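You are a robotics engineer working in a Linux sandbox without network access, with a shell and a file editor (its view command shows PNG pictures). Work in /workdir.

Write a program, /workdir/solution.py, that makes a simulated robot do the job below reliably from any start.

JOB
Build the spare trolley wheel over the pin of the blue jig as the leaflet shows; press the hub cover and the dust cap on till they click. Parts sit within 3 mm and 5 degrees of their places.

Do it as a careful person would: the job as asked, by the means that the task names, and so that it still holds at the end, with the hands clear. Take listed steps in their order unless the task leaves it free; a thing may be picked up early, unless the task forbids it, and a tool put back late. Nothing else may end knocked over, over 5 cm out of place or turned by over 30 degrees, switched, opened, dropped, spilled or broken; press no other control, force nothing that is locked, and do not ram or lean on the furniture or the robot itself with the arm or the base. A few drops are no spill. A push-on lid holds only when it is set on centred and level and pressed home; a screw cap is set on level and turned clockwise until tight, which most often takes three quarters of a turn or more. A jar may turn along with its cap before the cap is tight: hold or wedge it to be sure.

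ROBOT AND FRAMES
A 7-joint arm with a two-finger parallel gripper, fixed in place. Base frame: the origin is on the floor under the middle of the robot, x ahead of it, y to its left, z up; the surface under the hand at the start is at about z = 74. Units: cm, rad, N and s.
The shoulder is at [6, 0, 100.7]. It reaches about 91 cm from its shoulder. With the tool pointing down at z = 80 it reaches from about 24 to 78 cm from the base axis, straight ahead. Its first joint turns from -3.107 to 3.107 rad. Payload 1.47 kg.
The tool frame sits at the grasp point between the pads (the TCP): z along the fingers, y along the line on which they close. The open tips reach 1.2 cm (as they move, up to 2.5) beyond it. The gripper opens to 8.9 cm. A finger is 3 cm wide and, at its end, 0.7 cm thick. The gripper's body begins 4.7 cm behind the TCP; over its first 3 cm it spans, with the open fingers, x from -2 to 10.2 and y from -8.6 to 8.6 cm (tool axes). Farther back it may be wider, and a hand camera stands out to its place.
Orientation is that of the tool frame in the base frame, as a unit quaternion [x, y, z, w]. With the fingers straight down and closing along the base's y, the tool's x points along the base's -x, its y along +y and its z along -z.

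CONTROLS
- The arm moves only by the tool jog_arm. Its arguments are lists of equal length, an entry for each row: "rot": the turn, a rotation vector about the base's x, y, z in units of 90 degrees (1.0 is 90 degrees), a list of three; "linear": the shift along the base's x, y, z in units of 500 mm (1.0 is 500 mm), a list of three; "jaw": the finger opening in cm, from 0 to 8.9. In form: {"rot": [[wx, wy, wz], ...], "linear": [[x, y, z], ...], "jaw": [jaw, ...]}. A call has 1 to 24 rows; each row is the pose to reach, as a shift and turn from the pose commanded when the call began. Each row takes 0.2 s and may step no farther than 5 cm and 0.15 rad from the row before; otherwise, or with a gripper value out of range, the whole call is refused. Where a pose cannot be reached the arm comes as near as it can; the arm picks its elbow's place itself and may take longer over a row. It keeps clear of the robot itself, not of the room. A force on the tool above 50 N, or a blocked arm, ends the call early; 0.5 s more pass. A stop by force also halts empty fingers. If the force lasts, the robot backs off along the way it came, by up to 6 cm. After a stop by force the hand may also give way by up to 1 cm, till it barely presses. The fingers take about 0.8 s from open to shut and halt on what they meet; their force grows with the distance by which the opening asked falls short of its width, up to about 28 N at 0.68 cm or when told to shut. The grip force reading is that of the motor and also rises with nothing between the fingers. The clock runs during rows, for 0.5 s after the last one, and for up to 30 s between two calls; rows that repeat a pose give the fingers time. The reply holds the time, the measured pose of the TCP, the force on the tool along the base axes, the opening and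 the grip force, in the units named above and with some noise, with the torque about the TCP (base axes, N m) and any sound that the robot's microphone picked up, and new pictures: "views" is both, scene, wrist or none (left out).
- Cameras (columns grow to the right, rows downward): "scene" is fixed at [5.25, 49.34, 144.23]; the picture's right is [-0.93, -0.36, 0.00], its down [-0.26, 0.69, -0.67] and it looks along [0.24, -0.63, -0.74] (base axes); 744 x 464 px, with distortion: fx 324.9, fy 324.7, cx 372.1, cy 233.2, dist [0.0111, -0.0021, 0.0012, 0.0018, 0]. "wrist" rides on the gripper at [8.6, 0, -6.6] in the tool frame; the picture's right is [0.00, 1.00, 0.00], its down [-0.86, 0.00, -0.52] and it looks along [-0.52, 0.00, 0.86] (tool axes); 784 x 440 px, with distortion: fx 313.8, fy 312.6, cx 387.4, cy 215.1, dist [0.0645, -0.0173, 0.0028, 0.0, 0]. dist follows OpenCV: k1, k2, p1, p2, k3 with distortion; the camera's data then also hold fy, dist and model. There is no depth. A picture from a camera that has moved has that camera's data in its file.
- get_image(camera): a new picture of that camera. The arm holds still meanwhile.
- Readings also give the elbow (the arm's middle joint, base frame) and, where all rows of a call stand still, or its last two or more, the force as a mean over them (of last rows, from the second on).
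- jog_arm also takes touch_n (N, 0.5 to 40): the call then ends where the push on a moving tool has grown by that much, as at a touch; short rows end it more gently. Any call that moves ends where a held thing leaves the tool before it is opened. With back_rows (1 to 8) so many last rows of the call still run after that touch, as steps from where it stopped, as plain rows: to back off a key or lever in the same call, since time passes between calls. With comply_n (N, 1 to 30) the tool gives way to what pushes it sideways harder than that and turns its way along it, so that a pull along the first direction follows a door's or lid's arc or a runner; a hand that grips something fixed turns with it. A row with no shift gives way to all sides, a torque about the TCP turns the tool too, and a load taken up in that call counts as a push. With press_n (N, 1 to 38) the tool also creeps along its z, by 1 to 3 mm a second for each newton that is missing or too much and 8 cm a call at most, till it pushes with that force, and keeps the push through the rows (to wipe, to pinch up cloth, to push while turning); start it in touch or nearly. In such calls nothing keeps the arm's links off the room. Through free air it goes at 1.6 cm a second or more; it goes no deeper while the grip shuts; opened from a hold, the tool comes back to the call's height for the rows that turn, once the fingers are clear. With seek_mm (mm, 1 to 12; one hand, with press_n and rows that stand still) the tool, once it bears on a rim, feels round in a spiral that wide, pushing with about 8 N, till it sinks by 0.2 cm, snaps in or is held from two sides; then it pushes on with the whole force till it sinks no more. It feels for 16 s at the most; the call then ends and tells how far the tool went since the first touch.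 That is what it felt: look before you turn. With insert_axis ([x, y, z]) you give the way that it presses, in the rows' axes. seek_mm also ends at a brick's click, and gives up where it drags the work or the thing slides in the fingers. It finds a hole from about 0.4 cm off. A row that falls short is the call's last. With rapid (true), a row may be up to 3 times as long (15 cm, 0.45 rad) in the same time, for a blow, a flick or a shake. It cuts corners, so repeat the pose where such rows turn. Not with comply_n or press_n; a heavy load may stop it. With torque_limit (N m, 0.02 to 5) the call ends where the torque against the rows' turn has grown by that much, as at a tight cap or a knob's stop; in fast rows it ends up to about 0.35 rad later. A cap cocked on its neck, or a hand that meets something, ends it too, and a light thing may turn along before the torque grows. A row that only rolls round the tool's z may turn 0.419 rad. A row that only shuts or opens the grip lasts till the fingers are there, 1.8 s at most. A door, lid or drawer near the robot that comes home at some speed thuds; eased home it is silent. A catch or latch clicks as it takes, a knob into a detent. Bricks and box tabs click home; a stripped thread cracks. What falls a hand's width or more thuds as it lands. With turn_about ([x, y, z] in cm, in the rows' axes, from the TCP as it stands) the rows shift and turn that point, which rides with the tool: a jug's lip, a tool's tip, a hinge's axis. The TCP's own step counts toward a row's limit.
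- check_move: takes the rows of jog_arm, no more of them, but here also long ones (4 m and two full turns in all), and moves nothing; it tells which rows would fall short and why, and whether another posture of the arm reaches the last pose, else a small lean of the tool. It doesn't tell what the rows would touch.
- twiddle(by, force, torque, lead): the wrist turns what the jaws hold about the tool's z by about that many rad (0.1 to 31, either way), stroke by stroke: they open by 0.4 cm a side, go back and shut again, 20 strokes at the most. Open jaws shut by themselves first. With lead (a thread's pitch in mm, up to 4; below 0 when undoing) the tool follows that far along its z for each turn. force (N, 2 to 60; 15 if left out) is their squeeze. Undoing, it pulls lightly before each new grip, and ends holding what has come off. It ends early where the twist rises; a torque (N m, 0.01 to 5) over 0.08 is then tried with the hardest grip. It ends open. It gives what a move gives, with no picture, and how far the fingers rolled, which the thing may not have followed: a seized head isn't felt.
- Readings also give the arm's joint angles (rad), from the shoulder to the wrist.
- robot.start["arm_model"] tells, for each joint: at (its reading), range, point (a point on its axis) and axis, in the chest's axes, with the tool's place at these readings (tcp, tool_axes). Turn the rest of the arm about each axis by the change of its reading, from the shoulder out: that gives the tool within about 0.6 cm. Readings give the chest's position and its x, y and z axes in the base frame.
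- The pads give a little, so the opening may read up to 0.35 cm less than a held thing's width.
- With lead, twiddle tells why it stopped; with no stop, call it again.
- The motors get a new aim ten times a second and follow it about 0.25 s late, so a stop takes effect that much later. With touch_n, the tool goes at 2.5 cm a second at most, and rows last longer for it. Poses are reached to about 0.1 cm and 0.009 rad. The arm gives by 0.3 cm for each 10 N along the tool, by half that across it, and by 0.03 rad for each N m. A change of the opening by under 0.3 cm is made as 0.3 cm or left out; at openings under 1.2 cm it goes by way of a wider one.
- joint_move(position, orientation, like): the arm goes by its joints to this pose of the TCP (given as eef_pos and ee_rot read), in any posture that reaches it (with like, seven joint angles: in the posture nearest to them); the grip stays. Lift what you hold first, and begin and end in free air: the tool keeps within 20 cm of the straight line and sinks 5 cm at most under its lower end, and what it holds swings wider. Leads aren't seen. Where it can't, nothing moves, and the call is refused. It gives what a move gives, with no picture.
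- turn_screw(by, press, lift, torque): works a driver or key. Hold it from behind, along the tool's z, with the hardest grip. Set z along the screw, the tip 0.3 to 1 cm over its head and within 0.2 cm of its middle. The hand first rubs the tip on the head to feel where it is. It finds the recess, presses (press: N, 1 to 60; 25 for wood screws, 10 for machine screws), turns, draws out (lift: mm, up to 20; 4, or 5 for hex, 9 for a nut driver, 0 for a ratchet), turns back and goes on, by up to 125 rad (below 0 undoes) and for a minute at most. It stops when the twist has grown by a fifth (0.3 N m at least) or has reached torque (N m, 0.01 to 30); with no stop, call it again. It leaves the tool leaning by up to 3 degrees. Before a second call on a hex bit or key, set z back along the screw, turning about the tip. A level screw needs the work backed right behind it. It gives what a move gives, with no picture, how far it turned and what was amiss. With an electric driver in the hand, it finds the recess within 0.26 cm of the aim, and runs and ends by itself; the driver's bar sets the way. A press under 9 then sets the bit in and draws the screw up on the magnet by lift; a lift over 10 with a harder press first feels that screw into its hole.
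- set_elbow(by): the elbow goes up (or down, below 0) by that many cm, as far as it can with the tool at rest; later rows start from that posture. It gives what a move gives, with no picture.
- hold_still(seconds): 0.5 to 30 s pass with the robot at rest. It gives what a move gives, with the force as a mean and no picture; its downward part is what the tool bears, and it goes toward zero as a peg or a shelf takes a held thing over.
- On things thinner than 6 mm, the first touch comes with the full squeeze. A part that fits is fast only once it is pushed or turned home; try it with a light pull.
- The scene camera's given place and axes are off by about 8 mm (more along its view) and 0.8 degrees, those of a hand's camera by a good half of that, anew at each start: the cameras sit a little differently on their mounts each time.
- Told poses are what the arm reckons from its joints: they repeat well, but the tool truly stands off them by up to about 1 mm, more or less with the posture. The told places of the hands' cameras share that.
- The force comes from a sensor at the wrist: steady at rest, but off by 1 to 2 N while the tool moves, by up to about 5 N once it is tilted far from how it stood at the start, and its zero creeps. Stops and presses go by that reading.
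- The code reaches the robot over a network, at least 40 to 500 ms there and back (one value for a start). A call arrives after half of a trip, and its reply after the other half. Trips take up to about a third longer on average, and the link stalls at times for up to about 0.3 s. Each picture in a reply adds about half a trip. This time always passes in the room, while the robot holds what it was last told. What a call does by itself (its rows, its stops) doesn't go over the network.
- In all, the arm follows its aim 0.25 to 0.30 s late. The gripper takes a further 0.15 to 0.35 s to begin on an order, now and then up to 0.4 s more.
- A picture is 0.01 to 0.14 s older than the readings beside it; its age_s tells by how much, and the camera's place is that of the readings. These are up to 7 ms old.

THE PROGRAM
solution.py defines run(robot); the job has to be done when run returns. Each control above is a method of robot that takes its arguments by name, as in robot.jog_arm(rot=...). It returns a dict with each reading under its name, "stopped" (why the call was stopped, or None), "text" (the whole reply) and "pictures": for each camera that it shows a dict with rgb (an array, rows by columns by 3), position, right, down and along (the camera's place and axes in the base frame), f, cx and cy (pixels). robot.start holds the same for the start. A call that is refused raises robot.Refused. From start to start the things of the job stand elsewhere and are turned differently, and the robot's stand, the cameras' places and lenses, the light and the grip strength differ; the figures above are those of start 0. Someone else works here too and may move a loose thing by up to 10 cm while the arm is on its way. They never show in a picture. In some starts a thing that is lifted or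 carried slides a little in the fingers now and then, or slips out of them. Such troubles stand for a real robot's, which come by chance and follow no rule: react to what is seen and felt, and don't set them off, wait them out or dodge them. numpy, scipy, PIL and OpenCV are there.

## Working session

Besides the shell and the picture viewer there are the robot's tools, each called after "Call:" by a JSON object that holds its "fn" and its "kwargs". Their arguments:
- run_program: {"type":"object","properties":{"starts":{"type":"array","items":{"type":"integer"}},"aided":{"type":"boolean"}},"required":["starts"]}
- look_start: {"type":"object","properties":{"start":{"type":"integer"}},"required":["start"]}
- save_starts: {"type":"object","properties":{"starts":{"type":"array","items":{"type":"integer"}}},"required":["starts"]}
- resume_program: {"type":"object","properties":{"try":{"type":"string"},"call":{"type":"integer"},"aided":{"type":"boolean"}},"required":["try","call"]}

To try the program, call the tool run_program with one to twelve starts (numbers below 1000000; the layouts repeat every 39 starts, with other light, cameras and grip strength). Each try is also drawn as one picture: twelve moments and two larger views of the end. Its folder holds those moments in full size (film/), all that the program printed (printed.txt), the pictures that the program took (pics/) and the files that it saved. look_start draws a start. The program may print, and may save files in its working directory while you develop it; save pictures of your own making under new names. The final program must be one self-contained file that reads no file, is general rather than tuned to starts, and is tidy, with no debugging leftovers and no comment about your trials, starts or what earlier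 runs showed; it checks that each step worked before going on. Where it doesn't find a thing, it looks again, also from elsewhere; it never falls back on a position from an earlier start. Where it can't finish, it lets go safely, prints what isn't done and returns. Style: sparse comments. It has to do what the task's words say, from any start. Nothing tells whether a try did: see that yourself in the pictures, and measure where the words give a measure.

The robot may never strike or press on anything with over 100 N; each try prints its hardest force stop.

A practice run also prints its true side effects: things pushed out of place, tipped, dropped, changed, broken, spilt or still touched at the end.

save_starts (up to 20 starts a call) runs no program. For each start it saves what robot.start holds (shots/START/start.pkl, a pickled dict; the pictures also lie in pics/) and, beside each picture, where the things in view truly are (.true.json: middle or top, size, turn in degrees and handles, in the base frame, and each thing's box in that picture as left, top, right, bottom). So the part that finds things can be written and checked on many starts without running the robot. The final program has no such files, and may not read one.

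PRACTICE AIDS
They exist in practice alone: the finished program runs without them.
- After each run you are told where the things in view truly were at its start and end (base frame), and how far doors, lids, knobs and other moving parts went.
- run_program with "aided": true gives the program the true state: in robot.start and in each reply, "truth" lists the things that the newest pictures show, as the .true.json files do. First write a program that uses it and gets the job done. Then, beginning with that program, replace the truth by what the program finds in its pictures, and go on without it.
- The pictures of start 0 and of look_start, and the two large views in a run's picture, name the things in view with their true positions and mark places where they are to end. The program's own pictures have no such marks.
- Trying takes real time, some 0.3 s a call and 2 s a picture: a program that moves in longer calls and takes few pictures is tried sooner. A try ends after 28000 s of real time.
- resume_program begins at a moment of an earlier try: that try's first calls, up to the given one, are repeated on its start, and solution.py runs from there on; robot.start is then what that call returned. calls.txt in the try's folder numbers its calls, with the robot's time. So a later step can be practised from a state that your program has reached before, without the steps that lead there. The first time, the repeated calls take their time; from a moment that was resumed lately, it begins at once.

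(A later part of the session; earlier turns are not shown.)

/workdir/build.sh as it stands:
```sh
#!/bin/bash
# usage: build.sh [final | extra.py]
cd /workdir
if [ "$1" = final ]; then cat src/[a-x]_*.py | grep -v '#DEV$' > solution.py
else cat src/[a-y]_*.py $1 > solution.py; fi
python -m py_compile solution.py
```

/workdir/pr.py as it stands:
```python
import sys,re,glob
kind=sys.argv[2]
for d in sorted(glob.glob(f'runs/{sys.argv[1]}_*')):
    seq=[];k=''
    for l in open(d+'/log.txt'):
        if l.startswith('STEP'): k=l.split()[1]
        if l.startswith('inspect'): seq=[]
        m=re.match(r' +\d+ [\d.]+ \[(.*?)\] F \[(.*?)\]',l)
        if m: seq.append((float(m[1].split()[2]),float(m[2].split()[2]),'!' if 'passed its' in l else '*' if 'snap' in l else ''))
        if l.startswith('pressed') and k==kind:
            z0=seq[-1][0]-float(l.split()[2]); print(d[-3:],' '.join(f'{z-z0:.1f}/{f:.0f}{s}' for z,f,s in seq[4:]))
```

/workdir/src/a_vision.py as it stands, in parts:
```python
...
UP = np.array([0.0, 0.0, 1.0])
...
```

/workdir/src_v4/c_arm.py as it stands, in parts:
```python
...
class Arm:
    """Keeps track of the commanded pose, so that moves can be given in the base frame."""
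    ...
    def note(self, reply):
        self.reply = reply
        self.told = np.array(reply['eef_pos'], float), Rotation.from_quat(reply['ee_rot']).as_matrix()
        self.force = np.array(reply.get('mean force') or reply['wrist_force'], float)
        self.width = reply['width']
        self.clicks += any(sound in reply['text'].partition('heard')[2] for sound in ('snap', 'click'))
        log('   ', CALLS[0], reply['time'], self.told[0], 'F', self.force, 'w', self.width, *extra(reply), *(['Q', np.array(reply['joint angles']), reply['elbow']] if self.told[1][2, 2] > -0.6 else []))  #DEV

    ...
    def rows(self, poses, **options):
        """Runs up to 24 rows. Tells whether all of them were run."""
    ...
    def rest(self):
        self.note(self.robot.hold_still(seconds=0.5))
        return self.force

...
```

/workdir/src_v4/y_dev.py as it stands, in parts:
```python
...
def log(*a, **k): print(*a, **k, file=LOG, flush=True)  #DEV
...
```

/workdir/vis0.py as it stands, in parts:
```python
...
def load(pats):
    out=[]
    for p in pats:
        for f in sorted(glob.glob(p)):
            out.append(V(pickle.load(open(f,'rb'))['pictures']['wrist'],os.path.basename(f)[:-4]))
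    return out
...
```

```bash
cd /workdir && for r in 020 025 026; do python pr.py $r bearing; done | cut -c1-330; head -5 runs/026_start201/calls.txt | cut -c1-400; sed -n 113,116p runs/026_start201/calls.txt | cut -c1-900
```

```text
130 3.4/5 3.4/11 2.3/0 2.0/0 1.6/1 1.3/1 1.0/1 0.6/1 0.3/1 0.1/5
130 4.6/5 4.6/12 4.5/14 4.1/14 3.8/15 3.8/21 3.7/26 3.7/30
131 4.9/5 4.3/0 3.9/0 3.5/0 3.2/0 3.1/4 2.5/0 2.2/0 1.8/0 1.4/-0 1.1/0 0.8/0 0.4/0 0.3/4 0.2/8 0.1/12
131 4.5/5 4.3/7 4.3/12 4.3/17 4.2/22 4.0/23 3.7/25
132 4.9/5 4.7/8 4.7/13 4.7/17 4.6/20 4.5/25 4.3/27 2.2/-0 1.9/-0 1.6/-0 1.1/0 0.8/-0 0.5/-0 0.1/-0 0.0/4
132 4.9/5 4.7/7 4.2/5 4.2/10 4.2/14 3.7/2! 3.7/8
133 5.0/5 4.9/8 3.9/-0 3.6/-0 3.3/-0 2.9/-0 2.6/-0 2.2/-0 1.8/-0 1.5/-1 1.2/-0 0.8/-0 0.4/-0 0.1/-0 0.0/4
133 5.0/5 4.4/3 4.4/8 4.3/12 4.3/15 4.2/19 4.0/22 3.8/23 3.8/28 3.7/31 3.7/33 3.7/33 3.7/33
134 1.8/6 1.7/12 1.7/16 1.5/19 1.2/19 0.9/19 0.0/12
134 4.9/4 4.7/8 4.7/12 4.6/15 4.5/19 4.1/16 4.0/22 3.7/21
135 4.9/6 4.8/7 4.8/14 4.8/19 4.7/23 4.4/24 2.5/0 2.2/-0 1.8/0 1.5/0 1.1/0 0.7/-0 0.4/0 0.0/0 0.0/4
135 4.6/1 4.6/7 4.5/11 4.3/13 3.9/10 3.7/15
136 4.5/4 4.4/9 4.4/12 4.4/16 4.3/20 4.2/22 4.1/28 3.7/24
137 5.0/5 4.7/8 4.7/12 3.6/0 3.2/-0 2.9/0 2.5/0 2.2/0 1.8/0 1.5/0 1.1/0 0.7/0 0.4/0 0.1/0 0.0/4
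137 4.9/4 4.8/7 4.8/11 4.6/14 4.5/18 4.1/17 4.0/19 3.8/21 3.7/24
138 5.0/5 4.8/8 3.9/0 3.5/0 3.2/0 2.8/0 2.5/0 2.2/-0 1.8/0 1.5/0 1.1/0 0.8/-0 0.5/0 0.1/0 0.0/5
138 5.0/5 4.8/8 4.6/10 4.6/15 4.4/19 3.7/2! 3.7/8
139 4.9/4 4.8/7 4.7/12 4.5/15 4.5/18 2.8/-0 2.5/0 2.2/0 1.7/0 1.4/0 1.2/2 0.7/0 0.4/-0 0.2/4 -0.0/6
139 4.9/5 4.7/7 4.7/13 4.6/15 4.5/21 4.1/19 3.8/20 3.7/24
t79 4.9/5 4.8/8 4.7/11 3.6/0 3.2/1 2.8/1 2.5/1 2.2/0 1.8/0 1.4/0 1.1/0 0.8/1 0.4/0 0.1/0 0.0/5
t79 4.4/5 4.4/10 4.3/12 4.3/16 4.2/21 4.1/24 3.8/24 3.7/29
t98 5.0/4 4.8/7 4.8/12 4.2/9 3.3/-0 2.9/-0 2.5/-0 2.2/-0 1.8/0 1.5/-0 1.1/-0 0.8/-0 0.5/-0 0.1/0 0.0/5
t98 4.9/4 4.8/6 4.8/10 4.6/14 4.6/17 4.4/20 4.0/18 3.8/21 3.8/25 3.7/30
164 1.4/5 1.4/8 1.4/12 1.3/13 1.3/17 1.2/18 1.2/18 1.1/22 1.1/23 0.8/22 0.8/24 0.3/20 0.0/21
164 4.9/4 4.9/6 4.4/4 4.4/10 4.3/9 4.3/13 4.3/15 4.2/17 4.2/20 4.1/21 4.1/22 3.7/19
165 5.0/4 4.9/5 4.8/8 4.8/11 4.3/6 3.5/-1 3.2/-0 2.8/-0 2.5/-0 2.1/-0 1.7/-0 1.4/-0 1.1/-0 1.0/5 1.0/8 0.9/11 0.9/14 0.8/15 0.8/17 0.7/19 0.4/18 0.3/17 0.1/18
165 5.0/4 5.0/5 4.8/7 4.8/9 4.8/10 3.8/-0 3.8/4 3.8/9 3.8/11 3.8/14 3.8/15 3.8/19 3.8/21 3.8/22 3.8/27 3.8/29 3.6/30
166 4.9/4 4.7/4 4.7/6 4.6/7 4.1/2 4.1/8 3.5/-0 3.1/-0 2.8/-0 2.5/-0 2.1/-0 1.7/-0 1.4/-0 1.1/-0 0.7/-1 0.5/1 0.4/6 0.3/9 0.2/9 0.2/11 0.2/14 0.1/16
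166 4.9/5 4.8/5 4.7/8 4.7/9 4.5/12 4.5/13 4.5/16 4.1/13 4.0/15 3.8/14 3.7/17
168 4.9/4 4.8/6 4.8/7 4.7/12 4.7/12 3.7/-0 3.3/-0 3.0/-0 2.6/-0 2.2/-0 1.9/-0 1.6/-0 1.2/-0 0.8/-0 0.5/-0 0.2/-1 0.1/4
168 4.9/5 4.8/6 4.7/7 4.7/12 4.7/13 4.5/13 4.5/17 4.5/18 4.5/22 4.5/25 4.2/22 3.9/20 3.7/22
180 4.8/5 4.8/7 4.7/8 4.7/11 4.6/14 4.6/14 4.5/15 4.5/17 4.5/18 4.4/21 2.7/0 2.7/5 2.7/10 2.7/14 2.6/17 2.6/19 2.4/20 2.4/20 2.3/20 2.2/21 2.1/21 2.0/20 0.2/0 -0.0/0 -0.1/6
180 4.8/4 4.7/6 4.7/8 4.7/10 4.6/12 4.6/16 4.5/16 4.4/19 4.3/20 3.9/15 3.8/19 3.7/19
183 4.8/3 4.7/4 4.6/7 4.5/8 4.2/5 4.1/8 4.1/8 4.0/9 3.9/9 3.7/10
186 5.0/4 4.9/8 4.9/10 4.7/11 4.7/12 4.7/16 4.1/10 4.1/15 3.7/16!
187 4.9/6 4.9/6 4.8/8 4.8/9 4.7/11 4.7/15 4.7/16 4.6/18 3.4/-0 3.1/-0 2.7/-0 2.4/-0 2.0/0 1.7/-0 1.3/-0 1.0/0 0.8/3 0.8/9 0.8/14 0.8/17 0.7/20 0.7/24 0.6/25 0.6/26 0.6/29 0.5/33 0.1/26
187 5.1/4 5.0/7 4.5/1 4.3/4 4.3/7 4.3/8 4.3/12 4.3/13 4.2/16 4.2/18 4.1/21 4.1/20 3.9/22 3.6/19
188 4.9/5 4.8/7 4.8/7 4.0/0 3.6/0 3.3/0 2.9/0 2.6/0 2.2/0 1.9/0 1.5/0 1.2/0 1.0/3 0.9/8 0.3/0 0.1/4
188 4.8/3 4.8/5 4.7/8 4.1/0 3.7/0 3.7/6
189 4.9/4 4.8/5 4.7/6 4.7/9 4.7/10 4.6/13 4.6/14 4.5/15 4.4/15 3.2/-0 2.8/-0 2.5/0 2.1/-0 1.8/0 1.5/0 1.1/0 0.8/0 0.4/0 0.1/0 0.0/5
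189 4.0/5 4.0/7 4.0/11 4.0/12 3.9/17 3.9/18 3.8/19 3.8/21 3.8/22 3.7/26
192 4.9/4 4.3/-0 4.0/-0 3.6/-0 3.3/-0 3.0/-0 2.5/-0 2.3/-0 1.9/-0 1.8/3 1.2/0 0.9/-0 0.6/-0 0.3/-0 0.2/4 0.1/7
194 4.9/5 4.9/7 4.8/8 4.8/8 4.8/11 4.7/13 4.7/15 4.7/20 4.7/21 4.5/22 4.5/22 2.6/1 2.3/1 1.9/0 1.6/1 1.3/1 0.9/1 0.5/1 0.2/1 0.0/4
194 4.2/5 4.2/7 4.2/12 4.2/14 4.1/16 4.1/18 4.0/18 4.0/20 4.0/21 4.0/24 4.0/26 3.7/24
200 4.8/5 4.7/6 4.7/7 4.6/11 4.5/10 4.5/13 4.2/11 4.2/10 3.4/0 3.0/-0 2.7/0 2.3/0 2.0/-0 1.6/0 1.3/0 1.0/0 0.6/1 0.5/6 0.5/11 0.4/14 0.4/15 0.3/17 0.3/18 0.3/23 0.2/24 0.2/28 -0.0/23
201 4.9/4 4.8/7 4.2/0 3.8/0 3.6/-0 3.2/0 2.8/0 2.5/0 2.2/0 1.8/0 1.5/0 1.1/0 0.9/3 0.9/8 0.9/11 0.9/14 0.9/15 0.9/18 0.8/20 0.7/20 0.7/21 0.6/22 0.5/22 0.0/2! 0.0/6
201 4.9/4 4.4/-1 4.3/4 4.2/6 4.2/8 4.2/10 4.1/12 4.0/14 4.0/15 3.9/16 3.8/14
202 4.9/5 4.8/7 4.7/6 4.7/9 4.7/11 4.7/14 4.6/14 4.2/10 4.2/15 4.1/17 4.1/19 4.0/22 3.8/22 3.7/22
203 4.8/3 4.7/6 4.7/7 4.5/8 4.4/11 4.3/12 3.4/-0 3.1/-0 2.7/-0 2.3/-0 2.0/-0 1.7/-0 1.3/-0 0.9/-0 0.6/-0 0.3/-0 0.0/3 0.0/6
203 4.8/4 4.8/4 4.7/6 4.4/4 4.3/7 4.2/8 4.2/10 4.0/10 3.8/10 3.7/12
207 4.8/3 4.8/6 4.6/6 4.5/8 3.9/-0 3.6/-0 3.2/-0 2.9/0 2.5/0 2.2/0 1.8/0 1.4/0 1.1/0 0.8/0 0.4/0 0.0/0 0.0/6
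207 4.8/2 4.7/5 4.7/5 4.6/7 4.6/9 4.6/11 4.5/12 4.4/11 4.0/10 3.9/10 3.7/11
1 4.1 s joint_move
2 4.5 s get_image
3 6.0 s jog_arm
4 6.4 s get_image
5 9.3 s jog_arm
113 221.3 s jog_arm
114 223.6 s jog_arm
115 225.0 s jog_arm
116 226.6 s jog_arm
```

```bash
cd /workdir && grep -h "passed its limit" runs/02[0-6]_*/log.txt -H | cut -c1-170; cat > x7.py <<'EOF'

def bare(robot):
    arm = Arm.__new__(Arm); arm.robot = robot; arm.clicks = 0; arm.swung = True
    arm.note(robot.start); arm.place, arm.axes = arm.told; arm.jaw = 1.7
    return arm
def run(robot):
    arm = bare(robot)
    def rep(tag):
        r = robot.get_image(camera='wrist') if tag == 'T' else None
        t = [(t['name'], t['centre'], t['tilt'], t['yaw']) for t in r['truth'] if 'bearing' in t['name'] or 'sleeve' in t['name']] if r else ''
        print(tag, 'aim', arm.place, 'at', arm.told[0], 'z', np.degrees(arm.told[1][:2, 2]), 'F', arm.force, 'T', np.array(arm.reply['wrist_torque']) * 100, arm.width, t)
    print(robot.start['text'])
    arm.rest(); rep('T')
    print(arm.axes)
    for k in range(9):
        arm.rows([(arm.place - UP * 0.2, arm.axes)] * 4); rep('T' if k % 3 == 2 else '')
    print(arm.reply['text'])
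EOF
./build.sh x7.py
```

```text
runs/020_start132/log.txt:    230 335.4 [55.33 26.   82.39] F [-1.  -0.6  1.7] w 1.68 stops so far: 1, the hardest at 50 N stopped in row 6: the force on the tool passed 
runs/020_start138/log.txt:    258 393.7 [55.48 20.88 82.42] F [-0.7 -0.6  1.7] w 1.68 stops so far: 1, the hardest at 55 N stopped in row 6: the force on the tool passed 
runs/021_start143/log.txt:    175 341.5 [87.13 30.94 91.29] F [-4.5 -2.8  1. ] w 8.84 out of reach, approached as far as the arm can: row 11 (row 11: the arm is stretched
runs/021_start143/log.txt:    183 362.1 [85.27 -6.2  89.27] F [-4.3 -5.9  3.8] w 8.89 stopped in row 19: the force on the tool passed its limit at 67 N (the readings are 
runs/022_start148/log.txt:    290 661.0 [76.65  8.74 80.8 ] F [0.4 0.3 0.6] w 4.51 hardest press of base, trunk or arm so far: 64 N stopped in row 3: the force on the too
runs/023_start146/log.txt:    79 122.8 [61.46 20.69 83.46] F [-1.9  1.2  0.6] w 1.15 stopped in row 7: the force on the tool passed its limit at 63 N (the readings are fr
runs/025_start186/log.txt:    211 314.6 [60.36 11.03 82.39] F [-1.76  0.1  16.36] w 1.73 stopped in row 7: the force on the tool passed its limit at 50 N (the readings ar
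runs/026_start201/log.txt:    115 225.0 [60.52 15.94 78.72] F [-1.3 -0.6  2.3] w 1.2 stopped in row 3: the force on the tool passed its limit at 124 N (the readings are f
runs/026_start202/log.txt:    442 792.3 [60.37 26.   82.57] F [-2.1 -0.3  5.1] w 2.35 stopped in row 3: the force on the tool passed its limit at 124 N (the readings are 
runs/026_start202/log.txt:    495 896.5 [60.31 26.09 82.81] F [-4.48 -1.99 21.34] w 2.41 stopped in row 7: the force on the tool passed its limit at 50 N (the readings ar
runs/026_start202/log.txt:    533 970.4 [60.32 26.   82.74] F [-0.1 -0.3  1.6] w 2.35 stopped in row 1: the force on the tool passed its limit at 52 N (the readings are f
```

Call:
{"fn": "resume_program", "kwargs": {"try": "026_start201", "call": 103, "aided": true}}

```text
start 201: the program ran to its end; ended at 218 s after 14 calls; force stops 0; side effects: wheel bearing0 is still touched; picture: runs/027_start201/film.png
truly, at the start (base frame, cm): axle sleeve middle [73.2, 7.1, 77.7], turned -103.0 degrees; ball bearing middle [72.5, 15.8, 74.5], turned 7.0 degrees; spacer tube middle [82.6, -8.2, 75.3], turned 43.0 degrees; hub dish middle [72.2, 27.5, 75.5], turned -87.0 degrees; wheel tyre middle [42.1, 26.4, 75.2], turned -158.0 degrees; ball bearing middle [56.5, 41.8, 74.5], turned -95.0 degrees; hub cover middle [45.3, 2.6, 75.3], turned 148.0 degrees; dust cap middle [58.5, 2.3, 74.6], turned -18.0 degrees; cable carton middle [49.5, -15.8, 74.8], turned -93.0 degrees; ink carton middle [36.0, -15.6, 74.9], turned -86.0 degrees; flat brown box left side middle [42.8, -23.8, 74.1], turned to 0.0 degrees (shut 90.0, open 0.0); flat brown box left back ear middle [52.0, -23.8, 74.1], turned to 0.0 degrees (shut 90.0, open 0.0); flat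 brown box left front ear middle [33.6, -23.8, 74.1], turned to -0.0 degrees (shut 90.0, open 0.0); flat brown box left lid wing middle [61.0, -24.9, 74.1], turned to 0.0 degrees (shut 90.0, open 0.0); flat brown box middle [42.8, -36.0, 74.1], turned -90.0 degrees; flat brown box back wall middle [52.0, -36.0, 74.1], turned to -0.0 degrees (shut 90.0, open 0.0)
truly, at the end (base frame, cm): axle sleeve middle [60.5, 16.0, 77.7], turned -87.0 degrees; ball bearing middle [60.6, 16.0, 76.5], turned 12.0 degrees; spacer tube middle [82.6, -8.2, 75.3], turned 43.0 degrees; hub dish middle [72.2, 27.5, 75.5], turned -87.0 degrees; wheel tyre middle [42.1, 26.4, 75.2], turned -158.0 degrees; ball bearing middle [56.5, 41.8, 74.5], turned -95.0 degrees; hub cover middle [45.3, 2.6, 75.3], turned 148.0 degrees; dust cap middle [58.5, 2.3, 74.6], turned -18.0 degrees; peg block middle [73.2, 7.1, 75.3], turned -103.0 degrees; wheel leaflet middle [91.4, 16.0, 87.3], turned -90.0 degrees; retaining ring middle [60.2, 48.0, 74.6], turned 90.0 degrees; retaining ring middle [53.0, 48.3, 74.6], turned 90.0 degrees; cable carton middle [49.5, -15.8, 74.8], turned -93.0 degrees; retaining ring middle [59.8, 55.3, 74.6], turned 90.0 degrees; retaining ring middle [67.0, 55.4, 74.6], turned 90.0 degrees; ink carton middle [36.0, -15.6, 74.9], turned -86.0 degrees
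truly, parts that move: flat brown box left side turns from 90 (shut) to 0 (open) degrees: 0 at the start, 0 to 0 on the way, 0 at the end; flat brown box left back ear turns from 90 (shut) to 0 (open) degrees: 0 at the start, 0 to 0 on the way, 0 at the end; flat brown box left front ear turns from 90 (shut) to 0 (open) degrees: -0 at the start, -0 to -0 on the way, -0 at the end; flat brown box left lid wing turns from 90 (shut) to 0 (open) degrees: 0 at the start, 0 to 0 on the way, 0 at the end; flat brown box back wall turns from 90 (shut) to 0 (open) degrees: -0 at the start, -0 to -0 on the way, -0 at the end
0.05, -0.06, 0.0]
width: 1.68
grip_force: 0.1
joint angles: [0.293, 0.538, -0.007, 1.817, 0.0, 0.789, 0.304]
elbow: [24.7, 5.59, 123.2]
joints allow a turn about the tool's z of: [3.316, -4.014]
chest position: [0.01, -0.01, 100.7]
chest axes: [[1.0, 0.0, 0.0], [0.0, 1.0, 0.0], [0.0, 0.0, 1.0]]
T aim [60.46 15.98 79.82] at [60.46 15.98 79.83] z [-0.   -0.34] F [-0.37  0.33  0.2 ] T [-4. -5.  0.] 1.68 [('axle sleeve', [60.5, 16.0, 77.7], 0, -87.0), ('ball bearing', [60.5, 16.0, 76.6], 0, 12.0), ('ball bearing', [56.5, 41.8, 74.5], 0, -95.0)]
[[ 1.   -0.02 -0.  ]
 [-0.02 -1.   -0.01]
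 [ 0.    0.01 -1.  ]]
 aim [60.46 15.98 79.62] at [60.47 16.01 79.64] z [-0.   -0.23] F [-0.32  0.38  0.49] T [-3. -6.  1.] 1.68 
 aim [60.46 15.98 79.42] at [60.48 16.02 79.64] z [-0.   -0.23] F [-1.9  -0.01  3.76] T [-5.  0.  1.] 1.68 
T aim [60.46 15.98 79.22] at [60.48 16.01 79.64] z [-0.   -0.11] F [-3.37  0.25  6.98] T [-3.  2.  1.] 1.68 [('axle sleeve', [60.5, 16.0, 77.8], 0, -87.0), ('ball bearing', [60.5, 16.0, 76.6], 0, 12.0), ('ball bearing', [56.5, 41.8, 74.5], 0, -95.0)]
 aim [60.46 15.98 79.02] at [60.48 16.01 79.63] z [ 0.11 -0.12] F [-3.43 -0.16  9.66] T [-5.  5.  1.] 1.68 
 aim [60.46 15.98 78.82] at [60.48 16.01 79.63] z [ 0.11 -0.12] F [-5.28 -0.6  13.1 ] T [-3.  9.  0.] 1.68 
T aim [60.46 15.98 78.62] at [60.49 16.02 79.62] z [ 0.11 -0.23] F [-7.16 -1.09 16.59] T [-11.  13.  -2.] 1.72 [('axle sleeve', [60.5, 16.0, 77.7], 0, -87.0), ('ball bearing', [60.5, 16.0, 76.6], 0, 12.0), ('ball bearing', [56.5, 41.8, 74.5], 0, -95.0)]
 aim [60.46 15.98 78.42] at [60.52 16.04 79.59] z [ 0.23 -0.23] F [-8.67 -1.56 19.65] T [-13.  17.   0.] 1.72 
 aim [60.46 15.98 78.22] at [60.61 16.07 79.52] z [ 0.23 -0.23] F [-8.73 -1.75 21.54] T [-12.  22.  -1.] 1.72 
T aim [60.46 15.98 78.02] at [60.61 16.08 79.51] z [ 0.23 -0.23] F [-9.68 -2.32 24.07] T [-15.  28.   0.] 1.76 [('axle sleeve', [60.5, 16.0, 77.7], 0, -87.0), ('ball bearing', [60.6, 16.0, 76.5], 0, 12.0), ('ball bearing', [56.5, 41.8, 74.5], 0, -95.0)]
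time: 217.7
eef_pos: [60.61, 16.08, 79.51]
ee_rot: [1.0, -0.008, 0.002, 0.002]
wrist_force: [-9.5, -2.3, 24.2]
mean force: [-9.68, -2.32, 24.07]
wrist_torque: [-0.15, 0.28, 0.0]
width: 1.76
grip_force: 2.2
joint angles: [0.293, 0.546, -0.007, 1.815, -0.002, 0.778, 0.304]
elbow: [24.9, 5.69, 123.01]
joints allow a turn about the tool's z of: [3.316, -4.014]
chest position: [-0.07, -0.01, 100.71]
chest axes: [[1.0, 0.0, 0.0007], [0.0, 1.0, 0.0002], [-0.0007, -0.0002, 1.0]]
```

```bash
cd /workdir && cat > e19.py <<'EOF'
import glob,re,pickle,numpy as np
rows=[]
for d in sorted(glob.glob('runs/01[5-9]_*')+glob.glob('runs/02[0-6]_*')):
    try: L=open(d+'/log.txt').read().split('\n')
    except: continue
    k=[];pic=None;n=0
    for l in L:
        if l.startswith('STEP'):
            if not k or k[-1]!=l.split()[1]: k.append(l.split()[1])
        if l.startswith('  picture'): pic=int(l.split()[1])
        if l.startswith('inspect bearing') and k==['sleeve','bearing']:
            try: v=pickle.load(open(f'{d}/v{pic:03d}.pkl','rb'))
            except: continue
            if not v.get('truth'): continue
            s=[t for t in v['truth'] if 'sleeve' in t['name']]
            if not s: continue
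            s=s[0]
            b=min([t for t in v['truth'] if 'bearing' in t['name']],key=lambda t:np.linalg.norm(np.array(t['centre'])-s['centre']))
            rows.append((d[5:],n,round(b['centre'][2]-75.7,1),b['tilt'],s['yaw'],b['yaw'],(b['yaw']-s['yaw'])%360)); n+=1
for r in rows: print(*r, 'mod30',r[-1]%30,'mod22.5',r[-1]%22.5, 'mod45',r[-1]%45)
pickle.dump(rows,open('tmp/yaw.pkl','wb'))
EOF
python e19.py | awk '{print}' | head -120
```

```text
016_start0 0 4.9 1 -83.0 -174.0 269.0 mod30 29.0 mod22.5 21.5 mod45 44.0
016_start0 1 0.0 0 -58.0 -136.0 282.0 mod30 12.0 mod22.5 12.0 mod45 12.0
017_start41 0 4.9 1 -97.0 139.0 236.0 mod30 26.0 mod22.5 11.0 mod45 11.0
017_start41 1 0.1 2 -68.0 -178.0 250.0 mod30 10.0 mod22.5 2.5 mod45 25.0
017_start45 0 4.9 1 -90.0 10.0 100.0 mod30 10.0 mod22.5 10.0 mod45 10.0
017_start45 1 0.0 0 -89.0 11.0 100.0 mod30 10.0 mod22.5 10.0 mod45 10.0
017_start58 0 0.0 0 -84.0 -124.0 320.0 mod30 20.0 mod22.5 5.0 mod45 5.0
017_start59 0 4.9 0 -163.0 172.0 335.0 mod30 5.0 mod22.5 20.0 mod45 20.0
017_start59 1 0.0 0 -149.0 180.0 329.0 mod30 29.0 mod22.5 14.0 mod45 14.0
018_start103 0 0.2 1 -31.0 -113.0 278.0 mod30 8.0 mod22.5 8.0 mod45 8.0
018_start103 1 0.0 0 -22.0 -102.0 280.0 mod30 10.0 mod22.5 10.0 mod45 10.0
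018_start104 0 4.8 5 -82.0 -2.0 80.0 mod30 20.0 mod22.5 12.5 mod45 35.0
018_start104 1 0.0 0 -85.0 -6.0 79.0 mod30 19.0 mod22.5 11.5 mod45 34.0
018_start107 0 4.9 1 -57.0 -47.0 10.0 mod30 10.0 mod22.5 10.0 mod45 10.0
018_start107 1 0.0 0 -58.0 -51.0 7.0 mod30 7.0 mod22.5 7.0 mod45 7.0
018_start112 0 4.8 6 -67.0 -57.0 10.0 mod30 10.0 mod22.5 10.0 mod45 10.0
018_start112 1 0.0 0 -70.0 -67.0 3.0 mod30 3.0 mod22.5 3.0 mod45 3.0
018_start79 0 4.9 0 -70.0 72.0 142.0 mod30 22.0 mod22.5 7.0 mod45 7.0
018_start79 1 0.1 1 -53.0 105.0 158.0 mod30 8.0 mod22.5 0.5 mod45 23.0
018_start81 0 4.9 4 -70.0 178.0 248.0 mod30 8.0 mod22.5 0.5 mod45 23.0
018_start81 1 0.0 0 -66.0 -175.0 251.0 mod30 11.0 mod22.5 3.5 mod45 26.0
018_start85 0 4.9 0 -56.0 144.0 200.0 mod30 20.0 mod22.5 20.0 mod45 20.0
018_start85 1 0.0 0 -37.0 -177.0 220.0 mod30 10.0 mod22.5 17.5 mod45 40.0
018_start94 0 4.8 1 -46.0 -48.0 358.0 mod30 28.0 mod22.5 20.5 mod45 43.0
018_start94 1 0.0 0 -32.0 -22.0 10.0 mod30 10.0 mod22.5 10.0 mod45 10.0
018_start95 0 0.9 0 -102.0 158.0 260.0 mod30 20.0 mod22.5 12.5 mod45 35.0
018_start95 1 0.0 0 -82.0 -168.0 274.0 mod30 4.0 mod22.5 4.0 mod45 4.0
018_start96 0 4.9 2 -47.0 37.0 84.0 mod30 24.0 mod22.5 16.5 mod45 39.0
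018_start96 1 0.1 0 -32.0 66.0 98.0 mod30 8.0 mod22.5 8.0 mod45 8.0
018_start97 0 3.7 0 -85.0 -125.0 320.0 mod30 20.0 mod22.5 5.0 mod45 5.0
018_start97 1 0.1 0 -75.0 -95.0 340.0 mod30 10.0 mod22.5 2.5 mod45 25.0
020_start130 0 3.2 4 -42.0 57.0 99.0 mod30 9.0 mod22.5 9.0 mod45 9.0
020_start130 1 0.0 0 -36.0 64.0 100.0 mod30 10.0 mod22.5 10.0 mod45 10.0
020_start131 0 4.9 0 -73.0 174.0 247.0 mod30 7.0 mod22.5 22.0 mod45 22.0
020_start131 1 0.0 0 -76.0 169.0 245.0 mod30 5.0 mod22.5 20.0 mod45 20.0
020_start132 0 4.9 0 -70.0 161.0 231.0 mod30 21.0 mod22.5 6.0 mod45 6.0
020_start132 1 0.0 0 -52.0 -161.0 251.0 mod30 11.0 mod22.5 3.5 mod45 26.0
020_start133 0 4.9 0 -86.0 -50.0 36.0 mod30 6.0 mod22.5 13.5 mod45 36.0
020_start133 1 0.0 0 -86.0 -44.0 42.0 mod30 12.0 mod22.5 19.5 mod45 42.0
020_start134 0 1.7 0 -103.0 158.0 261.0 mod30 21.0 mod22.5 13.5 mod45 36.0
020_start134 1 0.0 0 -89.0 -169.0 280.0 mod30 10.0 mod22.5 10.0 mod45 10.0
020_start135 0 4.9 0 -45.0 41.0 86.0 mod30 26.0 mod22.5 18.5 mod45 41.0
020_start135 1 0.0 0 -26.0 75.0 101.0 mod30 11.0 mod22.5 11.0 mod45 11.0
020_start136 0 0.0 0 -83.0 -124.0 319.0 mod30 19.0 mod22.5 4.0 mod45 4.0
020_start137 0 4.9 0 -163.0 173.0 336.0 mod30 6.0 mod22.5 21.0 mod45 21.0
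020_start137 1 0.0 0 -155.0 -175.0 340.0 mod30 10.0 mod22.5 2.5 mod45 25.0
020_start138 0 4.9 0 -92.0 153.0 245.0 mod30 5.0 mod22.5 20.0 mod45 20.0
020_start138 1 0.0 0 -91.0 160.0 251.0 mod30 11.0 mod22.5 3.5 mod45 26.0
020_start139 0 4.9 0 -91.0 175.0 266.0 mod30 26.0 mod22.5 18.5 mod45 41.0
020_start139 1 0.0 0 -78.0 -158.0 280.0 mod30 10.0 mod22.5 10.0 mod45 10.0
020_start79 0 4.9 0 -83.0 72.0 155.0 mod30 5.0 mod22.5 20.0 mod45 20.0
020_start79 1 0.0 0 -83.0 83.0 166.0 mod30 16.0 mod22.5 8.5 mod45 31.0
020_start98 0 4.9 0 -163.0 172.0 335.0 mod30 5.0 mod22.5 20.0 mod45 20.0
020_start98 1 0.0 0 -149.0 -168.0 341.0 mod30 11.0 mod22.5 3.5 mod45 26.0
021_start140 0 4.9 0 -53.0 3.0 56.0 mod30 26.0 mod22.5 11.0 mod45 11.0
021_start140 1 0.0 0 -32.0 40.0 72.0 mod30 12.0 mod22.5 4.5 mod45 27.0
021_start142 0 4.9 1 -7.0 -122.0 245.0 mod30 5.0 mod22.5 20.0 mod45 20.0
021_start142 1 0.0 0 0.0 -109.0 251.0 mod30 11.0 mod22.5 3.5 mod45 26.0
021_start143 0 4.9 0 27.0 -2.0 331.0 mod30 1.0 mod22.5 16.0 mod45 16.0
021_start143 1 0.0 0 38.0 19.0 341.0 mod30 11.0 mod22.5 3.5 mod45 26.0
021_start144 0 4.9 0 -121.0 -33.0 88.0 mod30 28.0 mod22.5 20.5 mod45 43.0
021_start144 1 0.0 0 -93.0 7.0 100.0 mod30 10.0 mod22.5 10.0 mod45 10.0
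022_start143 0 4.9 0 -90.0 -50.0 40.0 mod30 10.0 mod22.5 17.5 mod45 40.0
022_start143 1 0.0 0 -89.0 -48.0 41.0 mod30 11.0 mod22.5 18.5 mod45 41.0
022_start146 0 0.0 0 -58.0 -47.0 11.0 mod30 11.0 mod22.5 11.0 mod45 11.0
022_start147 0 4.9 0 -134.0 -10.0 124.0 mod30 4.0 mod22.5 11.5 mod45 34.0
022_start147 1 0.2 0 -110.0 12.0 122.0 mod30 2.0 mod22.5 9.5 mod45 32.0
022_start148 0 4.9 0 109.0 166.0 57.0 mod30 27.0 mod22.5 12.0 mod45 12.0
022_start148 1 0.1 0 128.0 -173.0 59.0 mod30 29.0 mod22.5 14.0 mod45 14.0
022_start149 0 0.0 0 -56.0 -135.0 281.0 mod30 11.0 mod22.5 11.0 mod45 11.0
023_start146 0 4.9 1 -115.0 -47.0 68.0 mod30 8.0 mod22.5 0.5 mod45 23.0
023_start151 0 4.8 9 -45.0 -57.0 348.0 mod30 18.0 mod22.5 10.5 mod45 33.0
023_start151 1 0.0 0 -22.0 0.0 22.0 mod30 22.0 mod22.5 22.0 mod45 22.0
023_start153 0 0.0 0 -170.0 -70.0 100.0 mod30 10.0 mod22.5 10.0 mod45 10.0
023_start154 0 0.0 0 -100.0 -55.0 45.0 mod30 15.0 mod22.5 0.0 mod45 0.0
024_start142 0 4.9 0 14.0 -111.0 235.0 mod30 25.0 mod22.5 10.0 mod45 10.0
024_start142 1 0.0 0 40.0 -69.0 251.0 mod30 11.0 mod22.5 3.5 mod45 26.0
024_start148 0 0.0 0 -88.0 170.0 258.0 mod30 18.0 mod22.5 10.5 mod45 33.0
024_start152 0 0.0 0 48.0 125.0 77.0 mod30 17.0 mod22.5 9.5 mod45 32.0
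024_start155 0 0.0 0 131.0 83.0 312.0 mod30 12.0 mod22.5 19.5 mod45 42.0
025_start164 0 1.3 0 -123.0 -43.0 80.0 mod30 20.0 mod22.5 12.5 mod45 35.0
025_start164 1 0.0 0 -79.0 23.0 102.0 mod30 12.0 mod22.5 12.0 mod45 12.0
025_start165 0 4.9 0 -64.0 -90.0 334.0 mod30 4.0 mod22.5 19.0 mod45 19.0
025_start165 1 0.0 0 -58.0 -109.0 309.0 mod30 9.0 mod22.5 16.5 mod45 39.0
025_start166 0 4.9 0 -91.0 3.0 94.0 mod30 4.0 mod22.5 4.0 mod45 4.0
025_start166 1 0.1 0 -95.0 -6.0 89.0 mod30 29.0 mod22.5 21.5 mod45 44.0
025_start168 0 4.9 0 -50.0 -141.0 269.0 mod30 29.0 mod22.5 21.5 mod45 44.0
025_start168 1 0.1 2 -32.0 -113.0 279.0 mod30 9.0 mod22.5 9.0 mod45 9.0
025_start180 0 4.9 1 -46.0 156.0 202.0 mod30 22.0 mod22.5 22.0 mod45 22.0
025_start180 1 0.0 0 -25.0 174.0 199.0 mod30 19.0 mod22.5 19.0 mod45 19.0
025_start183 0 0.0 0 -48.0 -33.0 15.0 mod30 15.0 mod22.5 15.0 mod45 15.0
025_start186 0 0.0 0 -81.0 -10.0 71.0 mod30 11.0 mod22.5 3.5 mod45 26.0
025_start187 0 -1.2 180 -103.0 43.0 146.0 mod30 26.0 mod22.5 11.0 mod45 11.0
025_start187 1 4.9 180 -103.0 43.0 146.0 mod30 26.0 mod22.5 11.0 mod45 11.0
025_start187 2 0.0 180 -101.0 47.0 148.0 mod30 28.0 mod22.5 13.0 mod45 13.0
025_start188 0 4.9 0 -50.0 -135.0 275.0 mod30 5.0 mod22.5 5.0 mod45 5.0
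025_start188 1 0.0 2 -42.0 -122.0 280.0 mod30 10.0 mod22.5 10.0 mod45 10.0
025_start189 0 4.9 0 -112.0 -147.0 325.0 mod30 25.0 mod22.5 10.0 mod45 10.0
025_start189 1 0.0 0 -85.0 -105.0 340.0 mod30 10.0 mod22.5 2.5 mod45 25.0
025_start192 0 4.9 0 -48.0 -70.0 338.0 mod30 8.0 mod22.5 0.5 mod45 23.0
025_start192 1 0.1 0 -48.0 -72.0 336.0 mod30 6.0 mod22.5 21.0 mod45 21.0
025_start194 0 4.9 0 -117.0 83.0 200.0 mod30 20.0 mod22.5 20.0 mod45 20.0
025_start194 1 0.0 0 -75.0 144.0 219.0 mod30 9.0 mod22.5 16.5 mod45 39.0
026_start200 0 -1.2 180 -82.0 98.0 180.0 mod30 0.0 mod22.5 0.0 mod45 0.0
026_start200 1 4.9 180 -83.0 94.0 177.0 mod30 27.0 mod22.5 19.5 mod45 42.0
026_start200 2 0.0 180 -74.0 104.0 178.0 mod30 28.0 mod22.5 20.5 mod45 43.0
026_start201 0 -1.2 0 -91.0 80.0 171.0 mod30 21.0 mod22.5 13.5 mod45 36.0
026_start201 1 4.9 1 -91.0 5.0 96.0 mod30 6.0 mod22.5 6.0 mod45 6.0
026_start201 2 0.0 0 -91.0 -9.0 82.0 mod30 22.0 mod22.5 14.5 mod45 37.0
026_start202 0 -1.2 0 1.0 137.0 136.0 mod30 16.0 mod22.5 1.0 mod45 1.0
026_start202 1 0.0 180 0.0 48.0 48.0 mod30 18.0 mod22.5 3.0 mod45 3.0
026_start203 0 4.9 0 -89.0 -61.0 28.0 mod30 28.0 mod22.5 5.5 mod45 28.0
026_start203 1 0.0 0 -73.0 -34.0 39.0 mod30 9.0 mod22.5 16.5 mod45 39.0
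026_start204 0 -1.2 180 -102.0 109.0 211.0 mod30 1.0 mod22.5 8.5 mod45 31.0
026_start204 1 0.0 180 -102.0 118.0 220.0 mod30 10.0 mod22.5 17.5 mod45 40.0
026_start205 0 -1.2 0 -91.0 131.0 222.0 mod30 12.0 mod22.5 19.5 mod45 42.0
026_start205 1 0.0 0 -91.0 165.0 256.0 mod30 16.0 mod22.5 8.5 mod45 31.0
026_start207 0 4.9 2 -33.0 -29.0 4.0 mod30 4.0 mod22.5 4.0 mod45 4.0
026_start207 1 0.0 0 -24.0 -13.0 11.0 mod30 11.0 mod22.5 11.0 mod45 11.0
```

```bash
cd /workdir && cat > e19.py <<'EOF'
import glob,re,pickle,numpy as np
for want in (['sleeve','bearing'],['sleeve','bearing','spacer','dish','tyre','cover','bearing']):
  rows=[]
  for d in sorted(glob.glob('runs/02[0-6]_*')):
    try: L=open(d+'/log.txt').read().split('\n')
    except: continue
    k=[];pic=None;n=0;low=None;fm=0
    for l in L:
        if l.startswith('STEP'):
            if not k or k[-1]!=l.split()[1]: k.append(l.split()[1])
        if l.startswith('  picture'): pic=int(l.split()[1])
        if l.startswith('lowered'): low=float(l.split()[-1]); n=0
        if l.startswith('inspect bearing') and k==want and n==0 and low is not None:
            try: v=pickle.load(open(f'{d}/v{pic:03d}.pkl','rb'))
            except: continue
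            if not v.get('truth'): continue
            s=[t for t in v['truth'] if 'sleeve' in t['name']]
            if not s: continue
            s=s[0]
            b=min([t for t in v['truth'] if 'bearing' in t['name']],key=lambda t:np.linalg.norm(np.array(t['centre'])-s['centre']-[0,0,2*(len(want)>2)]))
            c=[t for t in v['truth'] if 'cover' in t['name']]
            if b['centre'][2]<75.5: continue
            rows.append(((b['yaw']-s['yaw'])%30,d[5:],low,round(b['centre'][2]-75.7,1),b['tilt'],(b['yaw']-c[0]['yaw'])%360 if c and len(want)>2 else '')); n+=1
  for r in sorted(rows,key=lambda r:r[0]): print(*r)
  print()
EOF
python e19.py
```

```text
1.0 021_start143 4.9 4.9 0 
4.0 022_start147 4.92 4.9 0 
4.0 025_start165 4.95 4.9 0 
4.0 025_start166 5.01 4.9 0 
4.0 026_start207 4.92 4.9 2 
5.0 020_start138 4.95 4.9 0 
5.0 020_start79 4.95 4.9 0 
5.0 020_start98 4.92 4.9 0 
5.0 021_start142 5.18 4.9 1 
5.0 025_start188 4.88 4.9 0 
6.0 020_start133 4.91 4.9 0 
6.0 020_start137 4.89 4.9 0 
6.0 026_start201 4.9 4.9 1 
7.0 020_start131 4.94 4.9 0 
8.0 023_start146 4.93 4.9 1 
8.0 025_start192 4.9 4.9 0 
9.0 020_start130 4.92 3.2 4 
10.0 022_start143 4.89 4.9 0 
10.0 023_start153 0.0 0.0 0 
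10.0 026_start204 -0.13 0.0 180 
11.0 022_start146 -0.03 0.0 0 
11.0 022_start149 0.06 0.0 0 
11.0 025_start186 0.01 0.0 0 
12.0 024_start155 -0.04 0.0 0 
15.0 023_start154 -0.02 0.0 0 
15.0 025_start183 -0.06 0.0 0 
16.0 026_start205 0.01 0.0 0 
17.0 024_start152 0.04 0.0 0 
18.0 023_start151 5.03 4.8 9 
18.0 024_start148 -0.01 0.0 0 
18.0 026_start202 0.02 0.0 180 
19.0 020_start136 -0.02 0.0 0 
20.0 025_start164 1.32 1.3 0 
20.0 025_start194 4.94 4.9 0 
21.0 020_start132 5.04 4.9 0 
21.0 020_start134 1.68 1.7 0 
22.0 025_start180 4.96 4.9 1 
25.0 024_start142 4.96 4.9 0 
25.0 025_start189 4.91 4.9 0 
26.0 020_start135 4.93 4.9 0 
26.0 020_start139 4.92 4.9 0 
26.0 021_start140 4.94 4.9 0 
26.0 025_start187 4.93 4.9 180 
27.0 022_start148 4.89 4.9 0 
27.0 026_start200 4.86 4.9 180 
28.0 021_start144 4.8 4.9 0 
28.0 026_start203 4.93 4.9 0 
29.0 025_start168 4.9 4.9 0 

0.0 020_start135 4.88 4.9 0 50.0
0.0 020_start137 4.96 4.9 1 85.0
0.0 025_start186 4.93 4.9 0 323.0
2.0 025_start165 4.92 4.9 0 279.0
3.0 025_start164 4.92 4.9 0 63.0
3.0 025_start183 4.94 4.9 1 204.0
5.0 020_start132 5.0 4.9 0 343.0
5.0 025_start188 4.86 4.9 0 52.0
6.0 026_start203 4.93 4.9 180 271.0
7.0 020_start133 4.9 4.9 1 4.0
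9.0 026_start201 4.91 4.9 1 346.0
10.0 020_start79 4.53 4.4 0 193.0
11.0 020_start131 4.65 4.3 7 48.0
13.0 025_start187 5.11 4.7 24 245.0
20.0 020_start130 4.6 4.5 0 12.0
20.0 025_start189 4.51 3.9 0 152.0
21.0 020_start136 4.59 4.4 3 211.0
21.0 025_start194 4.64 4.2 1 62.0
22.0 020_start98 4.9 4.9 0 87.0
23.0 025_start168 4.94 4.9 0 57.0
24.0 025_start166 4.98 4.9 1 244.0
24.0 026_start207 4.94 4.9 180 189.0
25.0 025_start180 4.9 4.9 0 114.0
25.0 026_start202 4.92 4.9 0 181.0
26.0 020_start138 4.96 4.9 0 128.0
27.0 020_start134 4.92 4.9 0 85.0
29.0 020_start139 4.91 4.9 0 349.0
```

```bash
cd /workdir && for k in dish tyre cover cap; do echo $k; for r in 020 025; do python pr.py $r $k; done | cut -c1-250; done; grep -h "worked to" runs/02[05]_*/log.txt | tr '\n' ' '
```

```text
dish
tyre
cover
130 2.2/6 2.3/11 2.2/15 2.1/20 2.2/26*
131 2.2/6 2.1/12 2.2/17 2.2/22 2.1/27 2.1/30*
132 2.2/5 2.1/12 2.2/16 2.2/22 2.0/25*
133 2.2/5 2.2/11 2.1/14*
134 2.2/5 2.2/11 2.0/13 1.7/18 2.2/24*
135 2.1/5 2.1/11 1.9/14*
136 2.1/5 2.1/10 2.1/14 2.1/17 2.1/23 2.1/26 2.0/30*
137 2.2/5 2.2/10 2.2/13 1.7/15*
138 2.2/6 2.2/11 2.1/15 2.0/17*
139 2.2/6 2.1/12 2.0/13*
t79 2.2/5 2.1/11 2.2/14 1.7/18*
t98 2.2/5 2.2/10 2.2/13 2.2/19 2.2/23 2.1/28*
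164 2.2/5 2.2/10 2.2/13 1.8/18 1.9/22*
165 2.3/4 2.2/10 2.2/13*
166 2.2/5 2.1/11 2.1/11*
168 2.1/5 2.2/12 2.0/15 1.8/20*
180 2.1/4 2.0/10 2.0/12 1.9/15*
183 2.1/5 2.0/11 2.0/13*
186 2.2/5 2.1/11 2.1/14*
187 2.2/6 2.1/12 2.0/15 1.8/20 2.1/23*
188 2.2/5 2.1/10 2.0/14*
189 2.2/5 2.2/11 2.1/14 1.8/16 2.0/24*
194 2.2/5 2.1/10 2.0/12*
cap
130 3.9/6 3.9/12 3.9/17 3.5/20*
131 3.8/6 3.8/11 3.8/16 3.7/18*
132 3.8/5 3.8/11 3.8/15 3.7/19*
133 3.9/5 3.8/11 3.8/15 3.7/20*
134 3.8/4 3.8/10 3.8/15 3.7/20*
135 3.8/4 3.8/11 3.8/16 3.7/19*
136 3.8/5 3.8/10 3.7/13*
137 3.8/5 3.8/10 3.8/13 3.7/17*
138 3.9/5 3.8/11 3.8/15 3.7/18*
139 3.8/7 3.8/11 3.8/16 3.8/22 3.7/25*
t79 3.8/6 3.8/10 3.8/15 3.7/19*
t98 3.8/5 3.8/9 3.8/14 3.7/16*
164 3.8/4 3.8/10 3.8/14 3.7/18*
165 3.9/4 3.9/10 3.9/14 3.9/19 3.8/21*
166 3.8/7 3.8/11 3.8/15 3.6/19*
168 3.8/7 3.8/12 3.8/17 3.6/21*
180 3.7/5 3.7/10 3.7/14 3.6/19*
183 3.8/5 3.8/11 3.7/16 3.7/19*
186 3.8/5 3.8/10 3.7/13*
187 3.8/6 3.8/11 3.8/17 3.7/21*
188 3.8/7 3.8/12 3.8/16 3.8/23 3.7/26*
189 3.8/5 3.8/11 3.8/15 3.8/21 3.7/23*
194 3.8/5 3.8/11 3.8/15 3.7/20*
worked to 0.98 worked to -0.01 worked to -0.23 worked to 0.02 worked to 1.08 worked to 0.1 worked to 0.14 worked to 0.95 worked to -0.05 
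```

```bash
cd /workdir && cat > e20.py <<'EOF'
import glob,re,pickle,numpy as np
for d in sorted(glob.glob('runs/02[0-6]_*')):
    try: L=open(d+'/log.txt').read().split('\n')
    except: continue
    k=[];pic=None;out=[];f=0
    for l in L:
        if l.startswith('STEP'):
            if not k or k[-1]!=l.split()[1]: k.append(l.split()[1])
        if l.startswith('  picture'): pic=int(l.split()[1])
        m=re.match(r' +\d+ [\d.]+ \[(.*?)\] F \[(.*?)\]',l)
        if m: f=max(f,float(m[2].split()[2]))
        if l.startswith('inspect bearing') and len(k)==7:
            try: v=pickle.load(open(f'{d}/v{pic:03d}.pkl','rb'))
            except: continue
            if not v.get('truth'): continue
            s=[t for t in v['truth'] if 'sleeve' in t['name']]
            if not s: continue
            s=s[0]
            b=min([t for t in v['truth'] if 'bearing' in t['name']],key=lambda t:np.linalg.norm(np.array(t['centre'])-s['centre']-[0,0,2]))
            c=[t for t in v['truth'] if 'cover' in t['name']]
            if c: out.append(f"F{f:.0f} lev {b['centre'][2]-75.7:.1f} s{(b['yaw']-s['yaw'])%30:.0f} c{(b['yaw']-c[0]['yaw'])%360:.0f} ({(b['yaw']-c[0]['yaw'])%30:.0f},{(b['yaw']-c[0]['yaw'])%22.5:.0f},{(b['yaw']-c[0]['yaw'])%7.5:.1f}) off {np.round(np.array(c[0]['centre'][:2])-s['centre'][:2],1)}")
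        if l.startswith('inspect'): f=0
    if out: print(d[5:],' | '.join(out[1:] or out), '<<', out[0][3:])
EOF
python e20.py
```

```text
020_start130 F30 lev 3.7 s7 c32 (2,10,2.0) off [-0.1  0.1] << lev 4.5 s20 c12 (12,12,4.5) off [0. 0.]
020_start131 F25 lev 3.7 s27 c57 (27,12,4.5) off [-0.1 -0.1] << lev 4.3 s11 c48 (18,3,3.0) off [-0.1  0. ]
020_start132 F14 lev 3.6 s17 c356 (26,18,3.5) off [0.1 0.1] << lev 4.9 s5 c343 (13,6,5.5) off [-0.1  0. ]
020_start133 F33 lev 3.6 s18 c21 (21,21,6.0) off [-0.1  0. ] << lev 4.9 s7 c4 (4,4,4.0) off [-0.1  0. ]
020_start134 F22 lev 3.7 s22 c118 (28,6,5.5) off [-0.1 -0.1] << lev 4.9 s27 c85 (25,18,2.5) off [-0.2  0. ]
020_start135 F15 lev 3.7 s15 c69 (9,2,1.5) off [0. 0.] << lev 4.9 s0 c50 (20,5,5.0) off [0. 0.]
020_start136 F28 lev 3.7 s2 c242 (2,17,2.0) off [-0.1  0. ] << lev 4.4 s21 c211 (1,8,1.0) off [0. 0.]
020_start137 F24 lev 3.7 s29 c111 (21,21,6.0) off [0. 0.] << lev 4.9 s0 c85 (25,18,2.5) off [0. 0.]
020_start138 F19 lev 3.6 s11 c154 (4,19,4.0) off [0.1 0.1] << lev 4.9 s26 c128 (8,16,0.5) off [-0.1  0. ]
020_start139 F24 lev 3.7 s24 c20 (20,20,5.0) off [-0.1  0. ] << lev 4.9 s29 c349 (19,12,4.0) off [0. 0.]
020_start79 F29 lev 3.7 s1 c204 (24,2,1.5) off [-0.1  0. ] << lev 4.4 s10 c193 (13,13,5.5) off [0. 0.]
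020_start98 F30 lev 3.6 s8 c114 (24,2,1.5) off [0.  0.1] << lev 4.9 s22 c87 (27,20,4.5) off [0.  0.1]
025_start164 F22 lev 3.6 s22 c86 (26,18,3.5) off [-0.1  0. ] << lev 4.9 s3 c63 (3,18,3.0) off [-0.1  0. ]
025_start165 F30 lev 3.6 s21 c295 (25,2,2.5) off [0. 0.] << lev 4.9 s2 c279 (9,9,1.5) off [0. 0.]
025_start166 F17 lev 3.7 s18 c290 (20,20,5.0) off [0. 0.] << lev 4.9 s24 c244 (4,19,4.0) off [0. 0.]
025_start168 F25 lev 3.7 s13 c116 (26,4,3.5) off [-0.1  0. ] << lev 4.9 s23 c57 (27,12,4.5) off [-0.1  0. ]
025_start180 F20 lev 3.7 s19 c167 (17,10,2.0) off [-0.1  0. ] << lev 4.9 s25 c114 (24,2,1.5) off [0. 0.]
025_start183 F10 lev 3.7 s20 c226 (16,1,1.0) off [0.1 0. ] << lev 4.9 s3 c204 (24,2,1.5) off [0.1 0. ]
025_start186 F16 lev 3.6 s13 c355 (25,18,2.5) off [0.1 0.1] << lev 4.9 s0 c323 (23,8,0.5) off [0.  0.1]
025_start187 F22 lev 3.6 s6 c255 (15,8,0.0) off [-0.1 -0.1] << lev 4.7 s13 c245 (5,20,5.0) off [-0.1  0. ]
025_start188 F8 lev 3.6 s11 c60 (0,15,0.0) off [-0.1  0. ] << lev 4.9 s5 c52 (22,7,7.0) off [-0.1  0. ]
025_start189 F26 lev 3.7 s1 c200 (20,20,5.0) off [0. 0.] << lev 3.9 s20 c152 (2,17,2.0) off [-0.1  0. ]
025_start194 F26 lev 3.7 s2 c117 (27,4,4.5) off [ 0.  -0.1] << lev 4.2 s21 c62 (2,17,2.0) off [0. 0.]
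026_start201 F16 lev 3.7 s1 c0 (0,0,0.0) off [0. 0.] << lev 4.9 s9 c346 (16,8,1.0) off [-0.1  0. ]
026_start202 F22 lev 3.7 s14 c228 (18,3,3.0) off [-0.1  0.1] << lev 4.9 s25 c181 (1,1,1.0) off [0.  0.1]
026_start203 F12 lev 3.7 s0 c293 (23,0,0.5) off [-0.1  0. ] << lev 4.9 s6 c271 (1,1,1.0) off [-0.1  0. ]
026_start207 F12 lev 3.7 s18 c233 (23,8,0.5) off [0. 0.] << lev 4.9 s24 c189 (9,9,1.5) off [-0.1  0. ]
```

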